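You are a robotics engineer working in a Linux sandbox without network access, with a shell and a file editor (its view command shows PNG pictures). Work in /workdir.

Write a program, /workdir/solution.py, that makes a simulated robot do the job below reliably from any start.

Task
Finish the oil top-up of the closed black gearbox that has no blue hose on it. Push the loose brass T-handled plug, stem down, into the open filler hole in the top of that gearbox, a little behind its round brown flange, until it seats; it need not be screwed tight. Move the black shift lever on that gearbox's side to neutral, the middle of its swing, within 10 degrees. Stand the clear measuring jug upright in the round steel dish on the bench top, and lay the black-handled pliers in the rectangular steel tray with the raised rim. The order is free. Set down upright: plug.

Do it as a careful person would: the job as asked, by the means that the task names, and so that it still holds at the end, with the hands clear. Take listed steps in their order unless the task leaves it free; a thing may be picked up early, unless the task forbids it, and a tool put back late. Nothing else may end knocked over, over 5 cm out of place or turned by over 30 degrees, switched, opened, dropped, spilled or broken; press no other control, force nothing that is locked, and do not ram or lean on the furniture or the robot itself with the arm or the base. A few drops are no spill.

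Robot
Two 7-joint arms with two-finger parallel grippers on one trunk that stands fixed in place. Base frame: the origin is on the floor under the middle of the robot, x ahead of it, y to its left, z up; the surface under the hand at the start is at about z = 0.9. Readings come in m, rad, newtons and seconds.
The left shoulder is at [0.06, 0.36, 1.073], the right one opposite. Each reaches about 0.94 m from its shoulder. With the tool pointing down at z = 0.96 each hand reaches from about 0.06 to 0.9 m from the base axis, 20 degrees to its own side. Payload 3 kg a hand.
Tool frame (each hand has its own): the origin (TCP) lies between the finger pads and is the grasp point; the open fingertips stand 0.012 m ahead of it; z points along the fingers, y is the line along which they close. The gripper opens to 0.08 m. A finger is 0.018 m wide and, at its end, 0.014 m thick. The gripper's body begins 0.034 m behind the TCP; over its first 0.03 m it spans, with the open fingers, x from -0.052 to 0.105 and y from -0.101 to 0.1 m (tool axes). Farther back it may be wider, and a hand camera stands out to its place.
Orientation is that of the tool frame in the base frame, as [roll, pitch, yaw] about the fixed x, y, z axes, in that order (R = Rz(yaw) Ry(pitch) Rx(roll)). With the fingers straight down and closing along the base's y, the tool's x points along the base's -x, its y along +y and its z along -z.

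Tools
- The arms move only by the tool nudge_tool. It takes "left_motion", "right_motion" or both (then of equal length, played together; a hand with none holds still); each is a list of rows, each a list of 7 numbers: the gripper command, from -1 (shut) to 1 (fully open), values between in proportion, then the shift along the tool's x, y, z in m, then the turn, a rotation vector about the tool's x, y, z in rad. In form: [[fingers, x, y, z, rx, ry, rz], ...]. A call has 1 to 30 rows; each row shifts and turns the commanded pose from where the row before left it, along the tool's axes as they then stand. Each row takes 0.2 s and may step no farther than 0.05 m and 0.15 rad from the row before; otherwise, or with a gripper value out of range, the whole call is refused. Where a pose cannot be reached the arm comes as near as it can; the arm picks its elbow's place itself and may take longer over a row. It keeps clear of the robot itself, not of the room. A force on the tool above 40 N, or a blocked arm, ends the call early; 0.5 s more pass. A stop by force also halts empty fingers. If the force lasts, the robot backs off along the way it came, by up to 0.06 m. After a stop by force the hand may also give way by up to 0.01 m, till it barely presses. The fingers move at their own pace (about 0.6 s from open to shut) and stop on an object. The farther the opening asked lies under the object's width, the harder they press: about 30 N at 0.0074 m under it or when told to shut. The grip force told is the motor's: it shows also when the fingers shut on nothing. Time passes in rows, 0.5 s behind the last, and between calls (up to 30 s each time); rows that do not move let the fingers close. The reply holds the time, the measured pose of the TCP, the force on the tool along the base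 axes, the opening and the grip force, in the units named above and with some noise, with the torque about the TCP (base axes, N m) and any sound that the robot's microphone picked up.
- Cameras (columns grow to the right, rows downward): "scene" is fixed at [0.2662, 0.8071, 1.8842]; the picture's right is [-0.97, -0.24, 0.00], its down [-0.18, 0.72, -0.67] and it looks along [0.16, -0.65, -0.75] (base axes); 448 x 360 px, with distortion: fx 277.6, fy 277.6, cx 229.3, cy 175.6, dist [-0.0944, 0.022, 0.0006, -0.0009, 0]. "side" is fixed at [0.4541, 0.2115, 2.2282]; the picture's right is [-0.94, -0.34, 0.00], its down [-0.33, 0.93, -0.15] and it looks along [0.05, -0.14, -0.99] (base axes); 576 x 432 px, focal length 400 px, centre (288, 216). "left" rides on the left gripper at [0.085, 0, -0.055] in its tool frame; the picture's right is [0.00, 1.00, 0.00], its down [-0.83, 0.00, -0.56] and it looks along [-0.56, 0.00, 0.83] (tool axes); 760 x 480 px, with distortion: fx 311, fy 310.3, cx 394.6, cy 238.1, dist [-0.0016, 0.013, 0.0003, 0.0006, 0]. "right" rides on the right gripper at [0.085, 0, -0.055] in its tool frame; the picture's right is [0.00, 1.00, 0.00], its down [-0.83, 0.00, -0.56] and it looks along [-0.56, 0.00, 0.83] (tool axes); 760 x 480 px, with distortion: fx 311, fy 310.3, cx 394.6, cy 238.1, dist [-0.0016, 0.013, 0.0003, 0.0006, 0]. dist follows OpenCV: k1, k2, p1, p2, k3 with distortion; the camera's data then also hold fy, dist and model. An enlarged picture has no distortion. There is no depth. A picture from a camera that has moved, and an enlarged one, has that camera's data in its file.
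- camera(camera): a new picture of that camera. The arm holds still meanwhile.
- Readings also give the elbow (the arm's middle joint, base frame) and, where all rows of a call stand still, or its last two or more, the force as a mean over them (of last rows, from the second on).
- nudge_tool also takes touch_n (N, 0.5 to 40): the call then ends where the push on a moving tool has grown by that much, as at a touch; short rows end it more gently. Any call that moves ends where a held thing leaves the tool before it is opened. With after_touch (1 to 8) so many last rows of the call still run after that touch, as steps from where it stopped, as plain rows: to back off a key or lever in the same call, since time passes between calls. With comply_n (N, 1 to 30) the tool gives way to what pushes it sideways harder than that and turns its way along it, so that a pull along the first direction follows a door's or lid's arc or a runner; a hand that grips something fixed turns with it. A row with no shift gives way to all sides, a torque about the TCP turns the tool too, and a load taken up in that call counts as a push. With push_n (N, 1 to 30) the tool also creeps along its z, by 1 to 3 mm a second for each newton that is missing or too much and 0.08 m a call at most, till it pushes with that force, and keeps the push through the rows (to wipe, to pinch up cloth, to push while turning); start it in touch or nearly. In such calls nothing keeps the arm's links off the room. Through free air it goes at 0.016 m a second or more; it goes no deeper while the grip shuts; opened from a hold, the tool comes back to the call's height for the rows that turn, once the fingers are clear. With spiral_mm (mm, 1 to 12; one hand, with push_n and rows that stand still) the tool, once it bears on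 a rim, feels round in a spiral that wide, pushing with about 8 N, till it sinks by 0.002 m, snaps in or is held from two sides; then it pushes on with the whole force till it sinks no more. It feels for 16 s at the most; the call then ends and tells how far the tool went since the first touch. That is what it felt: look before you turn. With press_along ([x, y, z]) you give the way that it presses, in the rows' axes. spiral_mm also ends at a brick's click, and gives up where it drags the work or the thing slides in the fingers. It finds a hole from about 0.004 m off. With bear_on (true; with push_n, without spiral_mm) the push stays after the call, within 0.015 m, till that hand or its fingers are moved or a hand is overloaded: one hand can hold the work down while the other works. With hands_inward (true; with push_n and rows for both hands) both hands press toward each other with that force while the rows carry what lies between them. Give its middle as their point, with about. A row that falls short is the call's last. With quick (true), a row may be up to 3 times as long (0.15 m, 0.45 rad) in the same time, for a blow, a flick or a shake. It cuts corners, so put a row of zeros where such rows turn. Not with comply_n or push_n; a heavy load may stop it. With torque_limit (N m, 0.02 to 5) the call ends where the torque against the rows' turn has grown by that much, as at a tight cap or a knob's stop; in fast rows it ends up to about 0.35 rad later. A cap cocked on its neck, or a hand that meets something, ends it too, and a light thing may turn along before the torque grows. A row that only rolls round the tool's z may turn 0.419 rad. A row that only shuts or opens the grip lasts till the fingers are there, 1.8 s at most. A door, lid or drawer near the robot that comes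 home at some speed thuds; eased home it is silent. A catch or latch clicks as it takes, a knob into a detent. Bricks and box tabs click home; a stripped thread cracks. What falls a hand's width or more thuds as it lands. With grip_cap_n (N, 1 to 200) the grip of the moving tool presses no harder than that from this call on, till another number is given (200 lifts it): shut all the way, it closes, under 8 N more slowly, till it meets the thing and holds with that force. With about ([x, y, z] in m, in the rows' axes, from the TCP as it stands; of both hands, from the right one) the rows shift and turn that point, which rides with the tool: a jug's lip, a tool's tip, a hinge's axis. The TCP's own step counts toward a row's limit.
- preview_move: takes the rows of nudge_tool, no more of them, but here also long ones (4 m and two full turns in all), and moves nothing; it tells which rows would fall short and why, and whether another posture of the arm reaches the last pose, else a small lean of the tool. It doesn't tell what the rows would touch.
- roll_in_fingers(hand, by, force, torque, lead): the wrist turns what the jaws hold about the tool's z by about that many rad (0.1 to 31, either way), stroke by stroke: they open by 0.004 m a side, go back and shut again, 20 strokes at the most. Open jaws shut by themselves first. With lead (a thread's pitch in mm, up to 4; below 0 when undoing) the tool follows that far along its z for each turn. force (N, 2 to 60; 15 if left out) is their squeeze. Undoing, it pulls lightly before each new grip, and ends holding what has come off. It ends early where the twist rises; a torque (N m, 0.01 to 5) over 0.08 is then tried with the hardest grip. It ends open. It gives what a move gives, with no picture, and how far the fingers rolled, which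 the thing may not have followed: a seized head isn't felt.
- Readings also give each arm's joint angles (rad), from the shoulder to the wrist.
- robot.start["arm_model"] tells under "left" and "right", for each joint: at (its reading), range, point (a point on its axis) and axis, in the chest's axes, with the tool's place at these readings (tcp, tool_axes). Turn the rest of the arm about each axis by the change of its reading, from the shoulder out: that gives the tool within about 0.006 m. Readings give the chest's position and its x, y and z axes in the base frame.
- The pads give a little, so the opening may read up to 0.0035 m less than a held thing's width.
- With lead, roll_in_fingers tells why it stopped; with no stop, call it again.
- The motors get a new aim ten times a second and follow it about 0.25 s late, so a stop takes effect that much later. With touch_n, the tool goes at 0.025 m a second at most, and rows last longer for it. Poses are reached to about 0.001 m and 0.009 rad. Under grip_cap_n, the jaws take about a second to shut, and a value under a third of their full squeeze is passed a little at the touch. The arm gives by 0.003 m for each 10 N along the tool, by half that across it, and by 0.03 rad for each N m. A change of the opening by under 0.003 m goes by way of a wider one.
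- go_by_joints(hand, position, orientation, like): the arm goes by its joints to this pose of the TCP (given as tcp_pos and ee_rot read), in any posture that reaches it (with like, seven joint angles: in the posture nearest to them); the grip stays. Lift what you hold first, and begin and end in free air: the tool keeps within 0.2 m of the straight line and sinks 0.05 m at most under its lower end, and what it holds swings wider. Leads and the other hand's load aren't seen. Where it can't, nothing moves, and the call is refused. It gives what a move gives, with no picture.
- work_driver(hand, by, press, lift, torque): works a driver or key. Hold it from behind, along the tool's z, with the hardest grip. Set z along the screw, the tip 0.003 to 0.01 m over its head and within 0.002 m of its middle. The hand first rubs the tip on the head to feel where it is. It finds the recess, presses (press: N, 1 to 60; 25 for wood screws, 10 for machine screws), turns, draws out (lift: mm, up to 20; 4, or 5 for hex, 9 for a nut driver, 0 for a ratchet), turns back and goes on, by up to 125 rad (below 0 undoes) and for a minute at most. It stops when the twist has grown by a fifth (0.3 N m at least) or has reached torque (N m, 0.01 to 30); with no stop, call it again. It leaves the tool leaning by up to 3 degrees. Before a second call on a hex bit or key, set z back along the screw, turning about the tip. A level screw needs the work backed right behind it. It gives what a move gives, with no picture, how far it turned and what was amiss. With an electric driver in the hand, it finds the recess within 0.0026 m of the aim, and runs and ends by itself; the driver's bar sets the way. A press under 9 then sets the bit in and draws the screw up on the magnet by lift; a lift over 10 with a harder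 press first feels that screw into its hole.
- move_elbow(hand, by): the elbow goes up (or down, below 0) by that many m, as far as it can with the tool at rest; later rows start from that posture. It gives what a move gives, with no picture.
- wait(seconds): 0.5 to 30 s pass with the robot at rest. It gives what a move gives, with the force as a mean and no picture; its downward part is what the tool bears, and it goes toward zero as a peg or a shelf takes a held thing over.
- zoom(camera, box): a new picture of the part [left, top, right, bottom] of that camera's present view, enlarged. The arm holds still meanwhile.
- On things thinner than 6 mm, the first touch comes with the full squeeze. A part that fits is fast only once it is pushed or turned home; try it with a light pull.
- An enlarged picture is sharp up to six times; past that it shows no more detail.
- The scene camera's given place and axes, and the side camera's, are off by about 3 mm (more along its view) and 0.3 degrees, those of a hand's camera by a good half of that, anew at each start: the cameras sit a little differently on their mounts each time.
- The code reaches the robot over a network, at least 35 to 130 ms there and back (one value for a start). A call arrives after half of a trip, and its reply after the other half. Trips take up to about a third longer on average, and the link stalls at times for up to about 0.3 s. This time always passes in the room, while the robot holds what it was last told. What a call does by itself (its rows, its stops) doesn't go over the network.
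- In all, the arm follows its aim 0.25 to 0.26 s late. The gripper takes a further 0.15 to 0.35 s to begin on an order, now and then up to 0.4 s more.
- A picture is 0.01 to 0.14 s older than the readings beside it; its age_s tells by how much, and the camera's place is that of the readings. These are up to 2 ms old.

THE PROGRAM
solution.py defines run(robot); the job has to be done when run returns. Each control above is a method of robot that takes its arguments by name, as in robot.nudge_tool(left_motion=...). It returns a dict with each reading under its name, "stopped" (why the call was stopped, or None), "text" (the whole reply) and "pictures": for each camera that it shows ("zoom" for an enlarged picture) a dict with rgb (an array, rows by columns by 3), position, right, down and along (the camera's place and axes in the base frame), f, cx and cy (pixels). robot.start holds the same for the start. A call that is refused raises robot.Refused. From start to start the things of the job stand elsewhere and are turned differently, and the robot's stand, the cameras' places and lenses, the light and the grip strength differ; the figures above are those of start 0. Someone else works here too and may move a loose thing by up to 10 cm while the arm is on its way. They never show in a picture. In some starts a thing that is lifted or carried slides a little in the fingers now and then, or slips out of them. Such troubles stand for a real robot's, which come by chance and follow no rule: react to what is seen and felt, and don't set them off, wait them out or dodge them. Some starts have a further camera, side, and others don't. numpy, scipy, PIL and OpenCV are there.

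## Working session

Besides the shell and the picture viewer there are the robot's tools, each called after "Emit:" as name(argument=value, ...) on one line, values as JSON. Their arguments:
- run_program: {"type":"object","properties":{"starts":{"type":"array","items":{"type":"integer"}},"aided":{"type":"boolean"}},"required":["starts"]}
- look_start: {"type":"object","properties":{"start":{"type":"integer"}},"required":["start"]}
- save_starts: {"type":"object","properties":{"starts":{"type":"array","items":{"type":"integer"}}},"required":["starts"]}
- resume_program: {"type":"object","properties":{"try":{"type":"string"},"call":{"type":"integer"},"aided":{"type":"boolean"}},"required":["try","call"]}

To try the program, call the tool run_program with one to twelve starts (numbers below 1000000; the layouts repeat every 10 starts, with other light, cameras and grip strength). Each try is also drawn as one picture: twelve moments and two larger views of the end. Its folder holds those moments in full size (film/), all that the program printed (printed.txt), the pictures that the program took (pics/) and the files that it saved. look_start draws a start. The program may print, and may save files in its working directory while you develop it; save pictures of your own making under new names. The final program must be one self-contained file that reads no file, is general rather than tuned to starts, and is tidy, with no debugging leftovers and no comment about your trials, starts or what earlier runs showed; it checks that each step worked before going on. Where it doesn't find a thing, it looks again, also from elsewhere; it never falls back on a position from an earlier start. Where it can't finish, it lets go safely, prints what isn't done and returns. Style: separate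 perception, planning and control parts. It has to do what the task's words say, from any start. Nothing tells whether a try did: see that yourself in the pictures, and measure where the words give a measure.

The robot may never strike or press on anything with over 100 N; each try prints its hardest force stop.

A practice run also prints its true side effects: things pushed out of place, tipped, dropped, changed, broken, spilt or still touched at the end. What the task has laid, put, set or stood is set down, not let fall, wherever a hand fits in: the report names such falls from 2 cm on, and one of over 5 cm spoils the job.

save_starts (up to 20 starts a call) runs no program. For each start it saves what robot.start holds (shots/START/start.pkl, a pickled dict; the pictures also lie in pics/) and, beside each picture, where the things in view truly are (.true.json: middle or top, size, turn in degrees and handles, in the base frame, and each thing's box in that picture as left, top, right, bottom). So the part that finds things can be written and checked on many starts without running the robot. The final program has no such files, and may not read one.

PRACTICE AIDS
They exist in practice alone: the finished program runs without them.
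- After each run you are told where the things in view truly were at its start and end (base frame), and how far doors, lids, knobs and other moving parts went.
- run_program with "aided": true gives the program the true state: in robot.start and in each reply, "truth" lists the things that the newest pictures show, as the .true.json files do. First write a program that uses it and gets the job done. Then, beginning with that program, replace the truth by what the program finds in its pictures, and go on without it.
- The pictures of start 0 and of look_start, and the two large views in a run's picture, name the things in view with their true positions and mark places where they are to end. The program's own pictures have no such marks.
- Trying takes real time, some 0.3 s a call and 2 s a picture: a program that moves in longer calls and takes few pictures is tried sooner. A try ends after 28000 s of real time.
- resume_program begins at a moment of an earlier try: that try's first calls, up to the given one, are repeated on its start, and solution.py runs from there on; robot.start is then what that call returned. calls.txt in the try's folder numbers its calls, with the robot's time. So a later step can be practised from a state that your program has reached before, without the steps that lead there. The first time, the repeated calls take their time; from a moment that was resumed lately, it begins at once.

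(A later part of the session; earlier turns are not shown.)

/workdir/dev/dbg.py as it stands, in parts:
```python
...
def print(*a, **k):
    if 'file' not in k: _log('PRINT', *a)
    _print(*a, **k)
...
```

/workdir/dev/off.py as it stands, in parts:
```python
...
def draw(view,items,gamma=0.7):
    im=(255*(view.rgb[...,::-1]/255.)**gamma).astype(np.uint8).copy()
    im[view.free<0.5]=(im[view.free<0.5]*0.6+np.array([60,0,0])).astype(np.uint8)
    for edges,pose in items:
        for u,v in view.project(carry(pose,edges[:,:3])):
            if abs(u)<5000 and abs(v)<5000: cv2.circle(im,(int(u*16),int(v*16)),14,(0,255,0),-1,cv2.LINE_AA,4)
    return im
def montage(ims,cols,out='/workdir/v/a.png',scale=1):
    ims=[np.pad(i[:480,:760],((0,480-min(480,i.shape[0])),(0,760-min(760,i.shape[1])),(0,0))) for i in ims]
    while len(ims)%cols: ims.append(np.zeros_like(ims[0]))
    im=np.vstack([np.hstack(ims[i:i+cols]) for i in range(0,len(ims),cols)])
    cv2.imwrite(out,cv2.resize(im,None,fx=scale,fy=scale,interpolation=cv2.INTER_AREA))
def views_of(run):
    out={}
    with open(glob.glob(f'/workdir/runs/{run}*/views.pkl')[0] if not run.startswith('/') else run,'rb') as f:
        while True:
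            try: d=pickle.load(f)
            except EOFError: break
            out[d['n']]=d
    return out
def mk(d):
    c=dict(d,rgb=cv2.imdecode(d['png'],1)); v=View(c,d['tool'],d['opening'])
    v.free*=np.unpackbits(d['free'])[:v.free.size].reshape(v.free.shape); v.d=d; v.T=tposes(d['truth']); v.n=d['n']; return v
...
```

```bash
cd /workdir; grep -v "  fit " runs/035_start5/log.txt | head -60 | cut -c1-190; echo; grep -v "  fit " runs/035_start1/log.txt | head -40 | cut -c1-190
```

```text
[  1   1.6]    mv r 5  [ 0.3103 -0.2681  1.3722] w 0.0798 j7 0.433  
[  2   3.1]    mv l 4  [0.3083 0.272  1.3674] w 0.0799 j7 0.304  
[  4   3.1] sight 2 [0.33, 0.3, 0.26, 0.19, 0.19] gearbox (0.2821,0.4116,0.9000) y5 t0 err[-334.9  315.1    0. ] 5 1.0s
[  5   3.1] sight 1 [0.46, 0.34, 0.0] gearbox (0.2583,0.4269,0.9000) y4 t0 err[-358.7  330.4    0. ] 4 0.2s
[  6   3.1] sight 1 [0.29, 0.0] gearbox (0.4239,-0.3986,0.9000) y84 t0 err[-193.1 -495.1    0. ] 84 0.2s
[  7   3.1] sight 1 [0.27, 0.07] gearbox (0.6852,-0.3387,0.9000) y-13 t0 err[  68.2 -435.2    0. ] -13 0.2s
[  7   3.1] sight 2 [0.76, 0.5, 0.33, 0.32, 0.3] dish (0.6621,-0.1926,0.9000) y0 t0 err[-2.9  1.4  0. ] 0 0.4s
[  8   3.1] sight 1 [1.15, 0.3, 0.1] dish (0.6644,-0.1924,0.9000) y0 t0 err[-0.6  1.6  0. ] 0 0.2s
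[  8   3.1] sight 2 [0.87, 0.54, 0.52, 0.44, 0.4] tray (0.4076,0.5071,0.9000) y-84 t0 err[-2.4  2.1  0. ] 0 1.3s
[  9   3.1] sight 1 [1.1, 0.05] tray (0.4083,0.5070,0.9000) y-84 t0 err[-1.7  2.   0. ] 0 0.3s
[  9   3.1] sight 2 [0.71, 0.44, 0.33, 0.3, 0.3] jug (0.4412,-0.1355,0.9000) y97 t0 err[-0.9  0.9  0. ] -1 3.4s
[ 10   3.1] sight 1 [0.93, 0.16] jug (0.4414,-0.1355,0.9000) y97 t0 err[-0.6  0.9  0. ] -1 0.3s
[ 10   3.1] sight 2 [0.56, 0.49, 0.46, 0.45, 0.44] pliers (0.5569,0.4288,0.9000) y83 t0 err[-0.6  0.8  0. ] -1 4.4s
[ 11   3.1] sight 1 [0.78, 0.25, 0.15, 0.08] pliers (0.5578,0.4311,0.9000) y83 t0 err[0.3 3.1 0. ] -1 1.6s
[ 12   3.1] sight 1 [0.43, 0.41, 0.37, 0.11] pliers (0.3990,-0.4585,0.9000) y-93 t0 err[-158.5 -886.5    0. ] -177 0.3s
[ 13   3.1] sight 1 [0.45, 0.01] pliers (0.4029,-0.4884,0.9000) y-92 t0 err[-154.6 -916.4    0. ] -176 0.4s
[ 14   3.1] sight 1 [0.46, 0.33, 0.11] pliers (0.3962,-0.4328,0.9000) y-92 t0 err[-161.3 -860.8    0. ] -176 0.4s
[ 14   3.1] sight 2 [0.79, 0.66, 0.59, 0.54] plug (0.4385,0.2008,0.8996) y89 t0 err[-1.5  0.8 -0.4] -1 0.8s
[ 15   3.1] sight 1 [0.96, 0.69, 0.67, 0.64] plug (0.4384,0.2021,0.8996) y90 t0 err[-1.6  2.1 -0.4] 0 0.4s
[ 16   3.1] sight 1 [0.96, 0.68, 0.66, 0.64] plug (0.4383,0.2021,0.8996) y90 t0 err[-1.7  2.1 -0.4] 0 0.4s
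[ 17   3.1] sight 1 [0.96, 0.68, 0.66, 0.64] plug (0.4385,0.2021,0.8996) y90 t0 err[-1.5  2.1 -0.4] 0 0.4s
[ 18  26.2]    mv r 5  [ 0.4698 -0.2006  1.3696] w 0.0798 j7 0.396  
[ 19  27.9]    mv l 5  [0.4697 0.1983 1.3711] w 0.0799 j7 0.353  
[ 21  27.9] sight 4 [0.62, 0.21, 0.2, 0.18, 0.17] gearbox (0.6130,0.0960,0.9000) y-1 t0 err[-4.  -0.5  0. ] -1 1.3s
[ 22  27.9] sight 1 [0.86, 0.05] gearbox (0.6122,0.0976,0.9000) y1 t0 err[-4.8  1.1  0. ] 1 0.2s
[ 22  27.9] plans_to_goal pliers 4 [('l', 1.93, -114), ('l', 2.14, 65), ('l', 4.24, -82), ('l', 5.12, 97)] 0.0s
[ 23  31.6]    mv r 5  [ 0.3089 -0.2717  1.3694] w 0.0798 j7 0.422  
[ 25  35.5]    mv l 16  [0.5269 0.438  1.3701] w 0.024 j7 -2.121  
[ 26  38.1]    mv l 9  [0.5807 0.4377 1.0242] w 0.024 j7 -2.143  
[ 27  38.1] sight 1 [0.58, 0.51, 0.45, 0.43, 0.41] pliers (0.5617,0.4277,0.9000) y81 t0 err[ 4.2 -0.3  0. ] -3 1.8s
[ 28  41.8]    mv l 4  [0.5825 0.435  0.9475] w 0.024 j7 -2.224  
[ 29  41.8] is_at True 29 pliers (0.5673,0.4589,0.9302) y77 t6 err[20.2 76.4 30.2] 16
[ 30  43.9]    mv l 5  [0.5881 0.4638 0.9773] w 0.024 j7 -2.353  
[ 31  44.8]    mv l 1  [0.5888 0.4637 0.9758] w 0.024 j7 -2.342  
[ 32  47.8]    mv l 12 {'touch_n': 3} [0.5883 0.4628 0.9414] w 0.024 j7 -2.365  
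[ 33  47.8] is_at True 33 pliers (0.5673,0.4589,0.9302) y77 t6 err[20.2 76.4 30.2] 16
[ 34  49.2]    mv l 1 {'grip_cap_n': 200} [0.5883 0.4628 0.9414] w 0.0 j7 -2.365  
[ 34  49.2] PRINT setup the fingers did not close on the pliers
[ 35  50.5]    mv l 1 {'grip_cap_n': 200} [0.5883 0.4628 0.9414] w 0.025 j7 -2.365  
[ 36  53.1]    mv l 10 {'touch_n': 8} [0.5891 0.462  0.9871] w 0.025 j7 -2.33  
[ 37  56.0]    mv l 11  [0.4695 0.4622 1.3687] w 0.025 j7 -2.238  
[ 38  60.2]    mv l 18  [0.3115 0.2705 1.3715] w 0.025 j7 0.086  
[ 39  61.8]    mv l 1 {'grip_cap_n': 200} [0.3112 0.2703 1.3725] w 0.0799 j7 0.084  
[ 41  61.8] LIES 0 {'name': 'circlip pliers', 'centre': [0.556, 0.369, 0.905], 'size': [0.18, 0.054, 0.014], 'yaw': -113.0, 'tilt': 0, 'foot_top_z': [0.898, 0.912]}
[ 43  61.8] sight 2 [0.54, 0.48, 0.44, 0.44, 0.42] pliers (0.5465,0.3811,0.9000) y58 t0 err[-0.6 -1.5  0. ] -2 4.4s
[ 44  61.8] sight 1 [0.84, 0.34, 0.31, 0.13] pliers (0.5463,0.3844,0.9000) y60 t0 err[-0.8  1.9  0. ] -1 0.9s
[ 45  61.8] sight 1 [0.41, 0.13] pliers (0.3972,-0.4391,0.9000) y-94 t0 err[-149.9 -821.6    0. ] -154 0.3s
[ 46  61.8] sight 1 [0.43, 0.03] pliers (0.4027,-0.4867,0.9000) y-92 t0 err[-144.4 -869.3    0. ] -153 0.3s
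[ 47  61.8] sight 1 [0.38, 0.33, 0.3, 0.19, 0.09] pliers (0.4768,0.4873,0.9136) y-100 t12 err[-70.3 104.8  13.6] -160 1.7s
[ 47  61.8] plans_to_goal pliers 4 [('l', 2.2, 42), ('l', 2.23, -137), ('l', 6.7, -105), ('l', 7.37, 74)] 0.0s
[ 49  73.5]    mv l 7  [0.449  0.3828 1.3714] w 0.0244 j7 0.576  
[ 50  76.3]    mv l 10  [0.5722 0.3865 1.0266] w 0.0244 j7 0.67  
[ 51  76.3] sight 1 [0.66, 0.48, 0.4, 0.36, 0.31] pliers (0.5441,0.3828,0.9000) y61 t0 err[-3.   0.3  0. ] 1 1.8s
[ 52  79.8]    mv l 4  [0.566  0.3814 0.9497] w 0.0244 j7 0.733  
[ 53  79.8] is_at True 53 pliers (0.5436,0.3829,0.9000) y62 t0 err[-3.4  0.3  0. ] 1
[ 54  81.2]    mv l 1  [0.5657 0.3825 0.9491] w 0.0244 j7 0.747  
[ 55  84.2]    mv l 12 {'touch_n': 3} [0.5661 0.3826 0.9127] w 0.0244 j7 0.777  
[ 56  84.2] is_at True 56 pliers (0.5436,0.3829,0.9000) y62 t0 err[-3.4  0.3  0. ] 1
[ 57  85.7]    mv l 1 {'grip_cap_n': 200} [0.5661 0.3827 0.913 ] w 0.0096 j7 0.775  
[ 58  87.3]    mv l 5  [0.5676 0.3818 0.9648] w 0.0096 j7 0.738  

[  1   1.6]    mv r 5  [ 0.3097 -0.2699  1.3688] w 0.0799 j7 0.41  
[  2   2.9]    mv l 4  [0.3093 0.2704 1.3689] w 0.0799 j7 0.265  
[  4   2.9] sight 2 [0.6, 0.29, 0.23, 0.21, 0.18] gearbox (0.5642,-0.0043,0.9000) y-1 t0 err[-2.8 -0.8  0. ] -1 1.0s
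[  5   2.9] sight 1 [0.22, 0.17, 0.13, 0.08] gearbox (0.5700,0.0211,0.9000) y-68 t0 err[ 3.  24.6  0. ] -68 0.2s
[  5   2.9] sight 2 [0.65, 0.62, 0.34, 0.34, 0.31] dish (0.5708,-0.6484,0.9000) y0 t0 err[ -49.2 -334.4    0. ] 0 0.4s
[  6   2.9] sight 1 [0.57, 0.54, 0.0] dish (0.5709,-0.6501,0.9000) y0 t0 err[ -49.1 -336.1    0. ] 0 0.2s
[  7   2.9] sight 1 [0.78, 0.31, 0.31, 0.11] dish (0.6190,-0.3166,0.9000) y0 t0 err[-1.  -2.6  0. ] 0 0.2s
[  7   2.9] sight 2 [0.75, 0.5, 0.5, 0.48, 0.46] tray (0.3350,0.2773,0.9000) y15 t0 err[-1.  -2.7  0. ] -0 1.3s
[  8   2.9] sight 1 [0.7, 0.16] tray (0.3368,0.2719,0.9000) y15 t0 err[ 0.8 -8.1  0. ] -0 0.3s
[  8   2.9] sight 2 [0.63, 0.47, 0.39, 0.33, 0.29] jug (0.2689,-0.1083,0.9000) y-90 t0 err[-1.1 -0.8  0. ] 0 3.5s
[  9   2.9] sight 1 [0.72, 0.16] jug (0.2703,-0.1084,0.9000) y-90 t0 err[ 0.3 -0.9  0. ] 0 0.3s
[ 10   2.9] sight 1 [0.54, 0.2, 0.11] jug (0.4998,-0.5680,0.9000) y-7 t0 err[ 229.8 -460.5    0. ] 83 0.3s
[ 10   2.9] sight 2 [0.55, 0.45, 0.43, 0.43, 0.42] pliers (0.5062,0.3271,0.9000) y84 t0 err[-2.3 -0.9  0. ] -0 4.1s
[ 11   2.9] sight 1 [0.78, 0.31, 0.24, 0.23] pliers (0.5072,0.3275,0.9000) y83 t0 err[-1.3 -0.5  0. ] -0 1.7s
[ 12   2.9] sight 1 [0.41, 0.11] pliers (0.5065,-0.6302,0.9000) y81 t0 err[  -2.  -958.2    0. ] -2 0.3s
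[ 13   2.9] sight 1 [0.44, 0.12] pliers (0.3438,-0.5103,0.9000) y-99 t0 err[-164.7 -838.3    0. ] 177 0.3s
[ 14   2.9] sight 1 [0.46, 0.09] pliers (0.3460,-0.5463,0.9000) y-94 t0 err[-162.5 -874.3    0. ] -177 0.3s
[ 14   2.9] sight 2 [0.78, 0.56, 0.54, 0.52] plug (0.3886,0.0986,0.8996) y90 t0 err[-1.4 -1.4 -0.4] -0 0.8s
[ 15   2.9] sight 1 [0.96, 0.7, 0.67, 0.62] plug (0.3882,0.0983,0.8996) y90 t0 err[-1.8 -1.7 -0.4] -0 0.4s
[ 16   2.9] sight 1 [0.96, 0.69, 0.67, 0.62] plug (0.3882,0.0983,0.8996) y90 t0 err[-1.8 -1.7 -0.4] 0 0.4s
[ 17  23.9]    mv r 5  [ 0.4695 -0.2     1.3689] w 0.0799 j7 0.393  
[ 18  25.5]    mv l 5  [0.4698 0.2006 1.3713] w 0.0799 j7 0.337  
[ 20  25.5] sight 4 [0.49, 0.21, 0.18, 0.17, 0.12] gearbox (0.5660,-0.0053,0.9000) y-2 t0 err[-1.  -1.8  0. ] -2 1.4s
[ 21  25.5] sight 1 [0.75, 0.12] gearbox (0.5644,-0.0071,0.9000) y1 t0 err[-2.6 -3.6  0. ] 1 0.2s
[ 21  25.5] plans_to_goal pliers 3 [('l', 2.59, 65), ('l', 2.84, -114), ('l', 3.88, -82)] 0.0s
[ 22  29.0]    mv r 5  [ 0.3089 -0.2704  1.3697] w 0.0799 j7 0.419  
[ 24  31.4]    mv l 9  [0.477  0.3357 1.3699] w 0.0242 j7 1.175  
[ 25  33.8]    mv l 9  [0.5278 0.3359 1.0254] w 0.0242 j7 1.171  
[ 26  33.8] sight 1 [0.72, 0.49, 0.4, 0.4, 0.36] pliers (0.5070,0.3273,0.9000) y84 t0 err[-1.5 -0.7  0. ] 0 1.8s
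[ 27  37.2]    mv l 4  [0.5281 0.3352 0.9504] w 0.0242 j7 1.194  
[ 28  37.2] is_at True 28 pliers (0.5084,0.3276,0.9000) y82 t0 err[-0.1 -0.4  0. ] -1
[ 29  38.4]    mv l 1  [0.5288 0.3351 0.9486] w 0.0242 j7 1.176  
[ 30  41.4]    mv l 12 {'touch_n': 3} [0.5279 0.3351 0.9136] w 0.0242 j7 1.187  
[ 31  41.4] is_at True 31 pliers (0.5084,0.3276,0.9000) y82 t0 err[-0.1 -0.4  0. ] -1
[ 32  42.8]    mv l 1 {'grip_cap_n': 200} [0.5281 0.3352 0.913 ] w 0.0098 j7 1.185  
[ 33  44.5]    mv l 5  [0.5283 0.3352 0.9638] w 0.0 j7 1.175  
[ 33  44.5] PRINT setup the pliers slipped out of the fingers
[ 34  45.6]    mv l 1 {'grip_cap_n': 200} [0.5284 0.3353 0.9638] w 0.025 j7 1.175  
[ 35  48.2]    mv l 10 {'touch_n': 8} [0.5285 0.3351 1.0088] w 0.025 j7 1.168  
[ 36  50.8]    mv l 10  [0.4084 0.3351 1.3707] w 0.025 j7 1.152  
```

```bash
cd /workdir/dev; cat > t29.py <<'EOF'
from off import *
for run in sys.argv[1:]:
    V=views_of(run); last=None; print(run)
    ev=[(int(l[1:4]),l.strip()[12:130]) for l in open(glob.glob(f'/workdir/runs/{run}*/log.txt')[0]) if ' PRINT ' in l or ' LIES ' in l]
    for n,d in V.items():
        t=d['truth'].get('drying tray',{}); 
        if 'top' not in t: continue
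        s=(*t['top'][:2],t['yaw'])
        if last is None or max(abs(s[0]-last[0]),abs(s[1]-last[1]))>.0025 or abs(s[2]-last[2])>1.5: ev.append((n,f'   TRAY {s}')); last=s
    for e in sorted(ev,key=lambda e:e[0]): print('  ',*e)
EOF
python t29.py 035_start1 035_start5 035_start6
```

```text
035_start1
   3    TRAY (0.336, 0.28, 15.0)
   33 PRINT setup the pliers slipped out of the fingers
   40 LIES 0 {'name': 'circlip pliers', 'centre': [0.535, 0.313, 0.905], 'size': [0.18, 0.054, 0.014], 'yaw': -88.0, 'tilt':
   70 PRINT round 0 tilt 0 True
   95 LIES 1 {'name': 'circlip pliers', 'centre': [0.403, 0.393, 0.926], 'size': [0.18, 0.054, 0.014], 'yaw': 43.0, 'tilt': 
   124 PRINT round 1 tilt 12 True
   124    TRAY (0.336, 0.272, 15.0)
   148 LIES 2 {'name': 'circlip pliers', 'centre': [0.411, 0.348, 0.923], 'size': [0.18, 0.054, 0.014], 'yaw': -164.0, 'tilt'
   179 PRINT round 2 tilt 0 True
   203 LIES 3 {'name': 'circlip pliers', 'centre': [0.385, 0.415, 0.906], 'size': [0.18, 0.054, 0.014], 'yaw': 44.0, 'tilt': 
   222    TRAY (0.398, 0.252, 46.0)
   232 PRINT round 3 tilt 26 True
   232    TRAY (0.393, 0.255, 46.0)
035_start5
   3    TRAY (0.41, 0.505, 96.0)
   34 PRINT setup the fingers did not close on the pliers
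   41 LIES 0 {'name': 'circlip pliers', 'centre': [0.556, 0.369, 0.905], 'size': [0.18, 0.054, 0.014], 'yaw': -113.0, 'tilt'
   69 PRINT round 0 tilt 0 True
   80 PRINT setup the pliers slipped out of the fingers
   87 LIES 1 {'name': 'circlip pliers', 'centre': [0.423, 0.513, 0.909], 'size': [0.18, 0.054, 0.014], 'yaw': -76.0, 'tilt':
   107    TRAY (0.413, 0.506, 96.0)
   115 PRINT round 1 tilt 0 True
   139 LIES 2 {'name': 'circlip pliers', 'centre': [0.492, 0.512, 0.919], 'size': [0.18, 0.054, 0.014], 'yaw': -80.0, 'tilt':
   158 PRINT pliers: stopped in row 8 (left hand): the held thing left the tool; the commanded pose is now the measured one
   192 PRINT round 2 tilt 19 True
   192    TRAY (0.422, 0.511, 96.0)
   216 LIES 3 {'name': 'circlip pliers', 'centre': [0.475, 0.549, 0.916], 'size': [0.18, 0.054, 0.014], 'yaw': 105.0, 'tilt':
   246 PRINT round 3 tilt 14 True
   246    TRAY (0.429, 0.509, 96.0)
035_start6
   3    TRAY (0.345, 0.454, 89.0)
   48 LIES 0 {'name': 'circlip pliers', 'centre': [0.448, 0.346, 0.912], 'size': [0.18, 0.054, 0.014], 'yaw': -89.0, 'tilt':
   80 PRINT round 0 tilt 23 True
   80    TRAY (0.353, 0.456, 89.0)
   104 LIES 1 {'name': 'circlip pliers', 'centre': [0.352, 0.321, 0.917], 'size': [0.18, 0.054, 0.014], 'yaw': -168.0, 'tilt'
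   141 PRINT round 1 tilt 8 True
   161    TRAY (0.356, 0.457, 90.0)
   166 LIES 2 {'name': 'circlip pliers', 'centre': [0.415, 0.312, 0.912], 'size': [0.18, 0.054, 0.014], 'yaw': -177.0, 'tilt'
   185 PRINT pliers: the tray is out of reach with the pliers held this way
   221 PRINT pliers: no tray where expected
   274 PRINT pliers: the left arm fell short
   280    TRAY (0.35, 0.459, 90.0)
   307 PRINT round 2 tilt 23 True
   332 LIES 3 {'name': 'circlip pliers', 'centre': [0.444, 0.509, 0.923], 'size': [0.18, 0.054, 0.014], 'yaw': 75.0, 'tilt': 
   350 PRINT pliers: the tray is out of reach with the pliers held this way
   387 PRINT pliers: no tray where expected
   396    TRAY (0.346, 0.46, 90.0)
   451 PRINT round 3 tilt 29 True
   451    TRAY (0.354, 0.464, 90.0)
```

```bash
cd /workdir; awk '/LIES 3/{f=1} f' runs/035_start1/log.txt | grep -v "  fit " | cut -c1-200; echo;  awk '/LIES 2/{f=1} f' runs/035_start6/log.txt | grep -v "  fit " | head -120| cut -c1-200
```

```text
[203 306.1] LIES 3 {'name': 'circlip pliers', 'centre': [0.385, 0.415, 0.906], 'size': [0.18, 0.054, 0.014], 'yaw': 44.0, 'tilt': 26, 'foot_top_z': [0.877, 0.936]}
[205 306.1] sight 2 [0.64, 0.43, 0.42, 0.42, 0.4] pliers (0.3853,0.3951,0.9104) y-141 t24 err[-2.6 -3.9 31.4] 1 4.4s
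[205 306.1] sight 2 [0.64, 0.38, 0.38, 0.37, 0.35] pliers (0.3853,0.3960,0.9107) y-141 t25 err[-2.6 -3.  31.7] 1 3.1s
[206 306.1] sight 1 [0.84, 0.09, 0.04] pliers (0.3851,0.3970,0.9103) y-142 t24 err[-2.8 -2.  31.3] 1 1.9s
[207 306.1] sight 1 [0.85, 0.09, 0.04] pliers (0.3851,0.3971,0.9102) y-142 t23 err[-2.8 -1.9 31.2] 1 1.8s
[208 306.1] sight 1 [0.38, 0.26, 0.02] pliers (0.2935,0.3311,0.9140) y-157 t19 err[-94.4 -67.9  35. ] -15 1.8s
[208 306.1] plans_to_goal pliers 4 [('l', 4.74, 55), ('l', 4.75, -124), ('l', 5.17, -159), ('l', 5.25, 20)] 0.0s
[210 322.5]    mv l 8  [0.3412 0.3765 1.37  ] w 0.0238 j7 0.489  
[211 324.9]    mv l 9  [0.3903 0.3773 1.0381] w 0.0238 j7 0.452  
[212 324.9] sight 1 [0.59, 0.43, 0.41, 0.36, 0.32] pliers (0.3862,0.3967,0.9104) y-142 t24 err[-1.7 -2.3 31.4] 1 2.1s
[213 328.6]    mv l 4  [0.3926 0.377  0.9633] w 0.0238 j7 0.456  
[214 328.6] is_at True 214 pliers (0.3876,0.3974,0.9097) y-141 t24 err[-0.3 -1.6 30.7] 1
[215 332.0]    mv l 12 {'touch_n': 3} [0.3922 0.3767 0.9287] w 0.0238 j7 0.449  
[216 332.0] is_at True 216 pliers (0.3876,0.3974,0.9097) y-141 t24 err[-0.3 -1.6 30.7] 1
[217 333.3]    mv l 1 {'grip_cap_n': 200} [0.3922 0.3764 0.9295] w 0.0094 j7 0.452  
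[218 335.5]    mv l 8  [0.3916 0.3772 1.0138] w 0.0092 j7 0.45  
[220 337.9]    mv l 9  [0.3198 0.2422 1.0138] w 0.0092 j7 0.578  
[221 338.6]    mv l 1  [0.3199 0.2422 0.9969] w 0.0092 j7 0.581  
[222 338.6] sight 1 [0.7, 0.57, 0.44, 0.42, 0.41] tray (0.3984,0.2515,0.9000) y46 t0 err[ 0.4 -0.5  0. ] 0 0.4s
[224 345.0]    mv l 26  [0.3936 0.2833 0.9965] w 0.0091 j7 -2.822  
[225 345.0] sight 1 [1.03, 0.95, 0.72, 0.57, 0.44] tray (0.3979,0.2529,0.9000) y46 t0 err[-0.1  0.9  0. ] 0 0.4s
[227 349.2]    mv l 15 {'touch_n': 3} [0.3928 0.2833 0.924 ] w 0.0091 j7 -2.995  
[228 350.2]    mv l 13 {'touch_n': 3} [0.3927 0.2832 0.9236] w 0.0091 j7 -2.995 STOP touch 
[229 351.3]    mv l 1 {'grip_cap_n': 200} [0.3934 0.2832 0.9263] w 0.0239 j7 -2.986  
[230 352.5]    mv l 3  [0.3833 0.2943 0.9548] w 0.0243 j7 -2.925  
[231 353.4]    mv l 2  [0.3649 0.3193 1.0238] w 0.0243 j7 -2.845  
[232 353.4] sight 1 [0.66, 0.49, 0.46, 0.46, 0.4] pliers (0.3981,0.2582,0.9030) y47 t0 err[-0.8  0.8 -1. ] 1 1.7s
[232 353.4] sight 1 [1.09, 0.85, 0.54, 0.34, 0.08] tray (0.3921,0.2582,0.9000) y46 t0 err[-0.9  3.2  0. ] 0 0.3s
[232 353.4] PRINT round 3 tilt 26 True

[166 252.3] LIES 2 {'name': 'circlip pliers', 'centre': [0.415, 0.312, 0.912], 'size': [0.18, 0.054, 0.014], 'yaw': -177.0, 'tilt': 23, 'foot_top_z': [0.894, 0.931]}
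[168 252.3] sight 2 [0.52, 0.52, 0.45, 0.44, 0.38] pliers (0.4117,0.3208,0.9108) y-4 t25 err[-11.6  -5.2  14.8] -1 5.1s
[168 252.3] sight 2 [0.52, 0.51, 0.38, 0.36, 0.36] pliers (0.4117,0.3208,0.9108) y-4 t25 err[-11.6  -5.2  14.8] -1 3.3s
[169 252.3] sight 1 [0.73, 0.47, 0.44, 0.13] pliers (0.4248,0.3279,0.9146) y-2 t25 err[ 1.5  1.9 18.6] 1 1.0s
[170 252.3] sight 1 [0.72, 0.44, 0.1] pliers (0.4249,0.3279,0.9145) y-2 t25 err[ 1.6  1.9 18.5] 1 0.9s
[171 252.3] sight 1 [0.45, 0.02] pliers (0.3478,-0.4939,0.9000) y-94 t0 err[ -75.5 -819.8    4. ] -90 0.4s
[172 252.3] sight 1 [0.46, 0.42, 0.02] pliers (0.3478,-0.4920,0.9000) y-94 t0 err[ -75.4 -817.9    4. ] -90 0.4s
[173 252.3] sight 1 [0.73, 0.44, 0.32, 0.13] pliers (0.4249,0.3279,0.9145) y-2 t25 err[ 1.6  1.9 18.5] 1 1.0s
[174 252.3] sight 1 [0.73, 0.45, 0.21, 0.1] pliers (0.4247,0.3280,0.9145) y-2 t25 err[ 1.4  2.  18.5] 1 1.0s
[174 252.3] plans_to_goal pliers 3 [('l', 3.9, 13), ('l', 4.68, -166), ('l', 6.95, -21)] 0.0s
[176 269.1]    mv l 3  [0.3173 0.3436 1.3702] w 0.0239 j7 0.183  
[177 271.5]    mv l 9  [0.4365 0.3456 1.0435] w 0.0239 j7 0.183  
[178 271.5] sight 1 [0.59, 0.5, 0.46, 0.42, 0.4] pliers (0.4248,0.3275,0.9148) y-1 t29 err[ 1.5  1.5 18.8] 2 2.2s
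[179 275.5]    mv l 4  [0.4352 0.3446 0.9704] w 0.0239 j7 0.199  
[180 275.5] is_at True 180 pliers (0.4260,0.3274,0.9130) y-1 t29 err[ 2.7  1.5 17. ] 2
[181 276.9]    mv l 1  [0.4363 0.3446 0.968 ] w 0.0239 j7 0.201  
[182 279.8]    mv l 12 {'touch_n': 3} [0.4364 0.3442 0.9327] w 0.0239 j7 0.206  
[183 279.8] is_at True 183 pliers (0.4260,0.3274,0.9130) y-1 t29 err[ 2.7  1.5 17. ] 2
[184 281.0]    mv l 1 {'grip_cap_n': 200} [0.4363 0.3443 0.9327] w 0.0092 j7 0.206  
[185 283.2]    mv l 8  [0.4362 0.3442 1.0181] w 0.0092 j7 0.199  
[185 283.2] PRINT pliers: the tray is out of reach with the pliers held this way
[186 284.0]    mv l 1  [0.4362 0.3442 1.0184] w 0.0092 j7 0.199  
[187 284.7]    mv l 1  [0.4361 0.3443 1.0177] w 0.0092 j7 0.199  
[188 288.3]    mv l 15 {'touch_n': 3} [0.4375 0.3446 0.9436] w 0.0092 j7 0.206  
[189 290.4]    mv l 13 {'touch_n': 3} [0.4374 0.3444 0.9328] w 0.0092 j7 0.208 STOP touch 
[190 291.6]    mv l 1 {'grip_cap_n': 200} [0.4372 0.3446 0.9329] w 0.0245 j7 0.208  
[191 292.8]    mv l 3  [0.4367 0.3449 0.9677] w 0.0245 j7 0.202  
[192 293.7]    mv l 2  [0.4362 0.3431 1.0431] w 0.0245 j7 0.201  
[193 293.7] sight 1 [0.6, 0.5, 0.43, 0.41, 0.31] pliers (0.4263,0.3270,0.9176) y-0 t30 err[ 2.3  1.9 21.6] 2 1.9s
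[194 297.2]    mv l 1 {'grip_cap_n': 200} [0.4362 0.3432 1.0428] w 0.0393 j7 0.201  
[195 299.7]    mv l 10 {'touch_n': 8} [0.4355 0.3438 1.088 ] w 0.0393 j7 0.199  
[196 301.9]    mv l 8  [0.3138 0.344  1.3694] w 0.0393 j7 0.201  
[197 303.1]    mv l 3  [0.3066 0.2711 1.3693] w 0.0393 j7 0.182  
[198 304.8]    mv l 1 {'grip_cap_n': 200} [0.3068 0.271  1.3692] w 0.0799 j7 0.182  
[200 304.8] sight 2 [0.51, 0.47, 0.45, 0.43, 0.4] pliers (0.4244,0.3212,0.9140) y-4 t22 err[ 0.3 -3.9 18. ] -2 4.8s
[200 304.8] sight 2 [0.52, 0.4, 0.38, 0.38, 0.36] pliers (0.4243,0.3215,0.9141) y-3 t21 err[ 0.3 -3.6 18.1] -0 3.2s
[201 304.8] sight 1 [0.72, 0.19, 0.1] pliers (0.4258,0.3275,0.9136) y-1 t23 err[ 1.7  2.4 17.6] 1 0.8s
[202 304.8] sight 1 [0.39, 0.37, 0.32, 0.31, 0.31] pliers (0.4551,0.4371,0.9136) y-84 t21 err[ 31.1 112.   17.6] -82 1.8s
[203 304.8] sight 1 [0.46, 0.01] pliers (0.3479,-0.4923,0.9000) y-94 t0 err[ -76.2 -817.4    4. ] -91 0.4s
[204 304.8] sight 1 [0.44, 0.42, 0.01] pliers (0.3472,-0.4827,0.9000) y-95 t0 err[ -76.9 -807.8    4. ] -92 0.4s
[205 304.8] sight 1 [0.72, 0.19, 0.1] pliers (0.4256,0.3276,0.9139) y-1 t24 err[ 1.6  2.5 17.9] 1 0.7s
[206 304.8] sight 1 [0.42, 0.36, 0.35, 0.32, 0.13] pliers (0.4561,0.4358,0.9136) y-83 t19 err[ 32.1 110.7  17.6] -80 1.8s
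[206 304.8] plans_to_goal pliers 3 [('l', 6.95, -21), ('l', 7.94, -166), ('l', 10.18, 13)] 0.0s
[208 322.2]    mv l 4  [0.3134 0.3075 1.3705] w 0.0246 j7 -0.154  
[209 324.8]    mv l 10  [0.4338 0.3079 1.0262] w 0.0246 j7 -0.185  
[210 324.8] sight 1 [0.63, 0.44, 0.44, 0.4, 0.39] pliers (0.4263,0.3273,0.9176) y1 t30 err[ 2.2  2.3 21.6] 3 1.9s
[211 328.4]    mv l 4  [0.4328 0.3081 0.9515] w 0.0246 j7 -0.154  
[212 328.4] is_at True 212 pliers (0.4262,0.3271,0.9146) y0 t24 err[ 2.1  2.  18.6] 2
[213 329.7]    mv l 1  [0.4371 0.3073 0.9513] w 0.0246 j7 -0.154  
[214 332.6]    mv l 12 {'touch_n': 3} [0.4375 0.3074 0.9163] w 0.0246 j7 -0.152  
[215 332.6] is_at True 215 pliers (0.4262,0.3271,0.9146) y0 t24 err[ 2.1  2.  18.6] 2
[216 334.2]    mv l 1 {'grip_cap_n': 200} [0.4376 0.3074 0.9165] w 0.0098 j7 -0.152  
[217 336.4]    mv l 8  [0.4371 0.3073 1.0013] w 0.0098 j7 -0.155  
[219 341.3]    mv l 21  [0.3077 0.4346 1.0007] w 0.0098 j7 -1.834  
[220 342.0]    mv l 1  [0.3078 0.4345 0.9963] w 0.0098 j7 -1.84  
[221 342.0] sight 1 [0.45, 0.41, 0.4, 0.26, 0.23] tray (0.3353,0.4584,0.9000) y90 t0 err[-20.7   1.4   0. ] 0 0.4s
[221 342.0] PRINT pliers: no tray where expected
[222 343.4]    mv l 1  [0.3083 0.4347 1.001 ] w 0.0098 j7 -1.84  
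[223 348.2]    mv l 21  [0.4383 0.3078 1.0015] w 0.0098 j7 -0.168  
[224 351.8]    mv l 15 {'touch_n': 3} [0.439  0.3084 0.9279] w 0.0098 j7 -0.164  
[225 354.0]    mv l 13 {'touch_n': 3} [0.4392 0.3078 0.9169] w 0.0098 j7 -0.164 STOP touch 
[226 355.2]    mv l 1 {'grip_cap_n': 200} [0.4393 0.3078 0.9169] w 0.0237 j7 -0.164  
[227 356.4]    mv l 3  [0.4384 0.308  0.9518] w 0.0237 j7 -0.164  
[228 357.4]    mv l 2  [0.4386 0.3089 1.0257] w 0.0237 j7 -0.168  
[229 357.4] sight 1 [0.58, 0.37, 0.35, 0.27, 0.2] pliers (0.4298,0.3248,0.9000) y1 t0 err[ 4.5 -1.7  4. ] 1 0.4s
[230 360.6]    mv l 10  [0.3183 0.3069 1.3692] w 0.0237 j7 -0.126  
[231 362.0]    mv l 4  [0.3111 0.2683 1.3699] w 0.0237 j7 0.19  
[232 363.4]    mv l 1 {'grip_cap_n': 200} [0.3113 0.2684 1.3697] w 0.0799 j7 0.194  
[234 363.4] sight 2 [0.85, 0.54, 0.51, 0.47, 0.44] tray (0.3560,0.4626,0.9000) y-90 t0 err[0.  5.6 0. ] 0 1.4s
[235 363.4] sight 1 [1.01, 0.13] tray (0.3566,0.4576,0.9000) y-90 t0 err[0.6 0.6 0. ] -0 0.3s
[237 363.4] sight 2 [0.48, 0.44, 0.41, 0.4, 0.38] pliers (0.4274,0.3267,0.9148) y2 t29 err[ 2.2  0.3 18.8] 1 4.1s
[237 363.4] sight 2 [0.49, 0.48, 0.38, 0.38, 0.37] pliers (0.4161,0.3215,0.9105) y-1 t24 err[-9.2 -5.  14.5] -2 2.9s
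[238 363.4] sight 1 [0.66, 0.58, 0.15] pliers (0.4284,0.3293,0.9134) y1 t27 err[ 3.1  2.8 17.4] 1 0.6s
[239 363.4] sight 1 [0.46, 0.43, 0.02] pliers (0.3478,-0.4921,0.9000) y-94 t0 err[ -77.5 -818.6    4. ] -94 0.4s
[240 363.4] sight 1 [0.45, 0.01] pliers (0.3479,-0.4921,0.9000) y-94 t0 err[ -77.4 -818.6    4. ] -94 0.4s
[241 363.4] sight 1 [0.43, 0.01] pliers (0.3529,-0.5363,0.9000) y-93 t0 err[ -72.4 -862.8    4. ] -94 0.4s
[242 363.4] sight 1 [0.71, 0.45, 0.27, 0.15] pliers (0.4279,0.3291,0.9135) y1 t25 err[ 2.6  2.6 17.5] 1 0.9s
[243 363.4] sight 1 [0.67, 0.46, 0.41, 0.15] pliers (0.4283,0.3292,0.9134) y1 t27 err[ 3.   2.7 17.4] 1 0.8s
[243 363.4] plans_to_goal pliers 3 [('l', 7.62, -162), ('l', 9.95, 17), ('l', 12.95, -17)] 0.0s
[245 383.2]    mv l 23  [0.3175 0.3454 1.3705] w 0.0238 j7 -2.313  
[246 385.6]    mv l 9  [0.4359 0.3472 1.0416] w 0.0238 j7 -2.321  
[247 385.6] sight 1 [0.53, 0.49, 0.47, 0.32, 0.32] pliers (0.4218,0.3272,0.9130) y3 t26 err[-3.5  0.7 17. ] 3 2.3s
[248 389.8]    mv l 4  [0.4272 0.3444 0.9676] w 0.0238 j7 -2.276  
[249 389.8] is_at True 249 pliers (0.4224,0.3273,0.9138) y3 t25 err[-2.9  0.8 17.8] 2
[250 391.1]    mv l 1  [0.4325 0.3461 0.9684] w 0.0238 j7 -2.276  
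[251 394.1]    mv l 12 {'touch_n': 3} [0.4325 0.3459 0.9335] w 0.0238 j7 -2.271  
[252 394.1] is_at False 252 pliers (0.4224,0.3273,0.9138) y3 t25 err[-2.9  0.8 17.8] 2
[253 395.9]    mv l 5  [0.4324 0.3456 0.9832] w 0.0238 j7 -2.285  
[253 395.9] plans_to_goal pliers 4 [('l', 8.53, -196), ('l', 10.88, -16), ('l', 12.39, 18), ('l', 13.03, -161)] 0.1s
[255 397.0]    mv l 2  [0.4322 0.3458 1.0265] w 0.0238 j7 -2.288  
[256 398.4]    mv l 4  [0.4343 0.3084 1.0263] w 0.0238 j7 -2.674  
[257 398.4] sight 1 [0.76, 0.45, 0.33, 0.31, 0.31] pliers (0.4247,0.3279,0.9135) y0 t25 err[-0.6  1.4 17.5] -0 2.0s
[258 402.1]    mv l 4  [0.436  0.3078 0.9518] w 0.0238 j7 -2.688  
[259 402.1] is_at True 259 pliers (0.4235,0.3277,0.9143) y-1 t25 err[-1.8  1.2 18.3] -1
[260 403.4]    mv l 1  [0.4335 0.3084 0.9509] w 0.0238 j7 -2.704  
[261 406.4]    mv l 12 {'touch_n': 3} [0.4329 0.3075 0.9159] w 0.0238 j7 -2.683  
[262 406.4] is_at True 262 pliers (0.4235,0.3277,0.9143) y-1 t25 err[-1.8  1.2 18.3] -1
[263 407.7]    mv l 1 {'grip_cap_n': 200} [0.4329 0.3074 0.9161] w 0.0097 j7 -2.681  
[264 409.9]    mv l 8  [0.4338 0.3084 1.0013] w 0.0097 j7 -2.723  
[266 414.6]    mv l 20  [0.4049 0.4777 0.9997] w 0.0097 j7 -1.628  
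[267 415.4]    mv l 1  [0.4048 0.4774 0.9963] w 0.0097 j7 -1.627  
[268 415.4] sight 1 [0.79, 0.64, 0.55, 0.31, 0.27] tray (0.3562,0.4495,0.9000) y-90 t0 err[ 0.2 -7.5  0. ] -0 0.5s
[270 416.9]    mv l 1  [0.4041 0.4738 0.9971] w 0.0097 j7 -1.618  
[271 421.0]    mv l 15 {'touch_n': 3} [0.4037 0.475  0.9241] w 0.0097 j7 -1.546 STOP touch 
[272 422.0]    mv l 1 {'grip_cap_n': 200} [0.404  0.4752 0.9267] w 0.0234 j7 -1.552  
[273 423.2]    mv l 3  [0.3886 0.476  0.9562] w 0.0235 j7 -1.628  
[274 424.0]    mv l 2  [0.38   0.4758 0.974 ] w 0.0235 j7 -1.595  ["left hand out of reach, approached as far as the arm can: row 1 (row 1: the arm would meet the robot's body; short by 0.018 m and 0.
[274 424.0] PRINT pliers: the left arm fell short
[275 425.1]    mv l 1 {'grip_cap_n': 200} [0.38   0.4755 0.9737] w 0.0386 j7 -1.595  
[276 425.9]    mv l 9 {'touch_n': 8} [0.3799 0.4754 0.9745] w 0.0386 j7 -1.597  ["left hand out of reach, approached as far as the arm can: row 1 (row 1: the arm would meet the robot's body; short by 
[277 428.6]    mv l 10  [0.3301 0.477  1.3707] w 0.0386 j7 -1.749  
[278 432.8]    mv l 18  [0.3106 0.2715 1.3715] w 0.0386 j7 0.08  
[279 434.5]    mv l 1 {'grip_cap_n': 200} [0.3109 0.2716 1.3716] w 0.0801 j7 0.077  
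[281 434.5] sight 2 [0.8, 0.48, 0.48, 0.47, 0.45] pliers (0.3883,0.4721,0.9030) y92 t0 err[ 0.8  4.8 -1. ] 1 5.4s
[281 434.5] sight 2 [0.8, 0.54, 0.48, 0.47, 0.43] pliers (0.3883,0.4712,0.9030) y92 t0 err[ 0.8  4.  -1. ] 1 3.3s
[282 434.5] sight 1 [0.87, 0.44, 0.25] pliers (0.3883,0.4696,0.9030) y91 t0 err[ 0.8  2.3 -1. ] 1 2.0s
[283 434.5] sight 1 [0.87, 0.54, 0.12, 0.08] pliers (0.3883,0.4698,0.9030) y91 t0 err[ 0.8  2.5 -1. ] 1 2.0s
[284 434.5] sight 1 [0.88, 0.28, 0.21, 0.12] pliers (0.3882,0.4696,0.9030) y91 t0 err[ 0.7  2.3 -1. ] 1 2.0s
[284 434.5] plans_to_goal pliers 4 [('l', 1.22, -74), ('l', 2.05, 105), ('l', 3.85, -106), ('l', 4.02, 73)] 0.0s
[286 453.4]    mv l 11  [0.3167 0.4811 1.3694] w 0.0239 j7 -1.391  
```

```bash
cd /workdir/dev; python - <<'EOF'
from off import *
V=views_of('035_start1')
for n in (203,212,216,222,225,232): print(n, V[n]['truth']['circlip pliers'], V[n]['truth']['drying tray'].get('top'), V[n]['truth']['oil filler plug']['centre'])
montage([draw(mk(V[n]),[]) for n in (212,216,222,225)],2)
EOF
sed -n 215,224p /workdir/runs/035_start1/calls.txt | cut -c1-300
```

```text
203 {'name': 'circlip pliers', 'centre': [0.385, 0.415, 0.906], 'size': [0.18, 0.054, 0.014], 'yaw': 44.0, 'tilt': 26, 'foot_top_z': [0.877, 0.936]} [0.337, 0.272, 0.901] [0.39, 0.1, 0.918]
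212 {'name': 'circlip pliers', 'centre': [0.385, 0.415, 0.906], 'size': [0.18, 0.054, 0.014], 'yaw': 44.0, 'tilt': 26, 'foot_top_z': [0.877, 0.936]} [0.337, 0.272, 0.901] [0.39, 0.1, 0.918]
216 {'name': 'circlip pliers', 'centre': [0.385, 0.415, 0.906], 'size': [0.18, 0.054, 0.014], 'yaw': 44.0, 'tilt': 26, 'foot_top_z': [0.877, 0.936]} [0.337, 0.272, 0.901] [0.39, 0.1, 0.918]
222 {'name': 'circlip pliers', 'centre': [0.33, 0.285, 0.991], 'size': [0.18, 0.054, 0.014], 'yaw': 21.0, 'tilt': 3, 'foot_top_z': [0.982, 1.001]} [0.398, 0.252, 0.901] [0.404, 0.092, 0.918]
225 {'name': 'circlip pliers', 'centre': [0.408, 0.242, 0.99], 'size': [0.18, 0.054, 0.014], 'yaw': -127.0, 'tilt': 6, 'foot_top_z': [0.98, 0.999]} [0.398, 0.252, 0.901] [0.404, 0.092, 0.918]
232 {'name': 'circlip pliers', 'centre': [0.404, 0.242, 0.909], 'size': [0.18, 0.054, 0.014], 'yaw': -128.0, 'tilt': 0, 'foot_top_z': [0.902, 0.916]} [0.393, 0.255, 0.901] [0.404, 0.092, 0.918]
215 332.0 s nudge_tool
216 332.1 s camera
217 333.3 s nudge_tool
218 335.5 s nudge_tool
219 335.5 s preview_move
220 337.9 s nudge_tool
221 338.6 s nudge_tool
222 338.7 s camera
223 339.2 s preview_move
224 345.0 s nudge_tool
```

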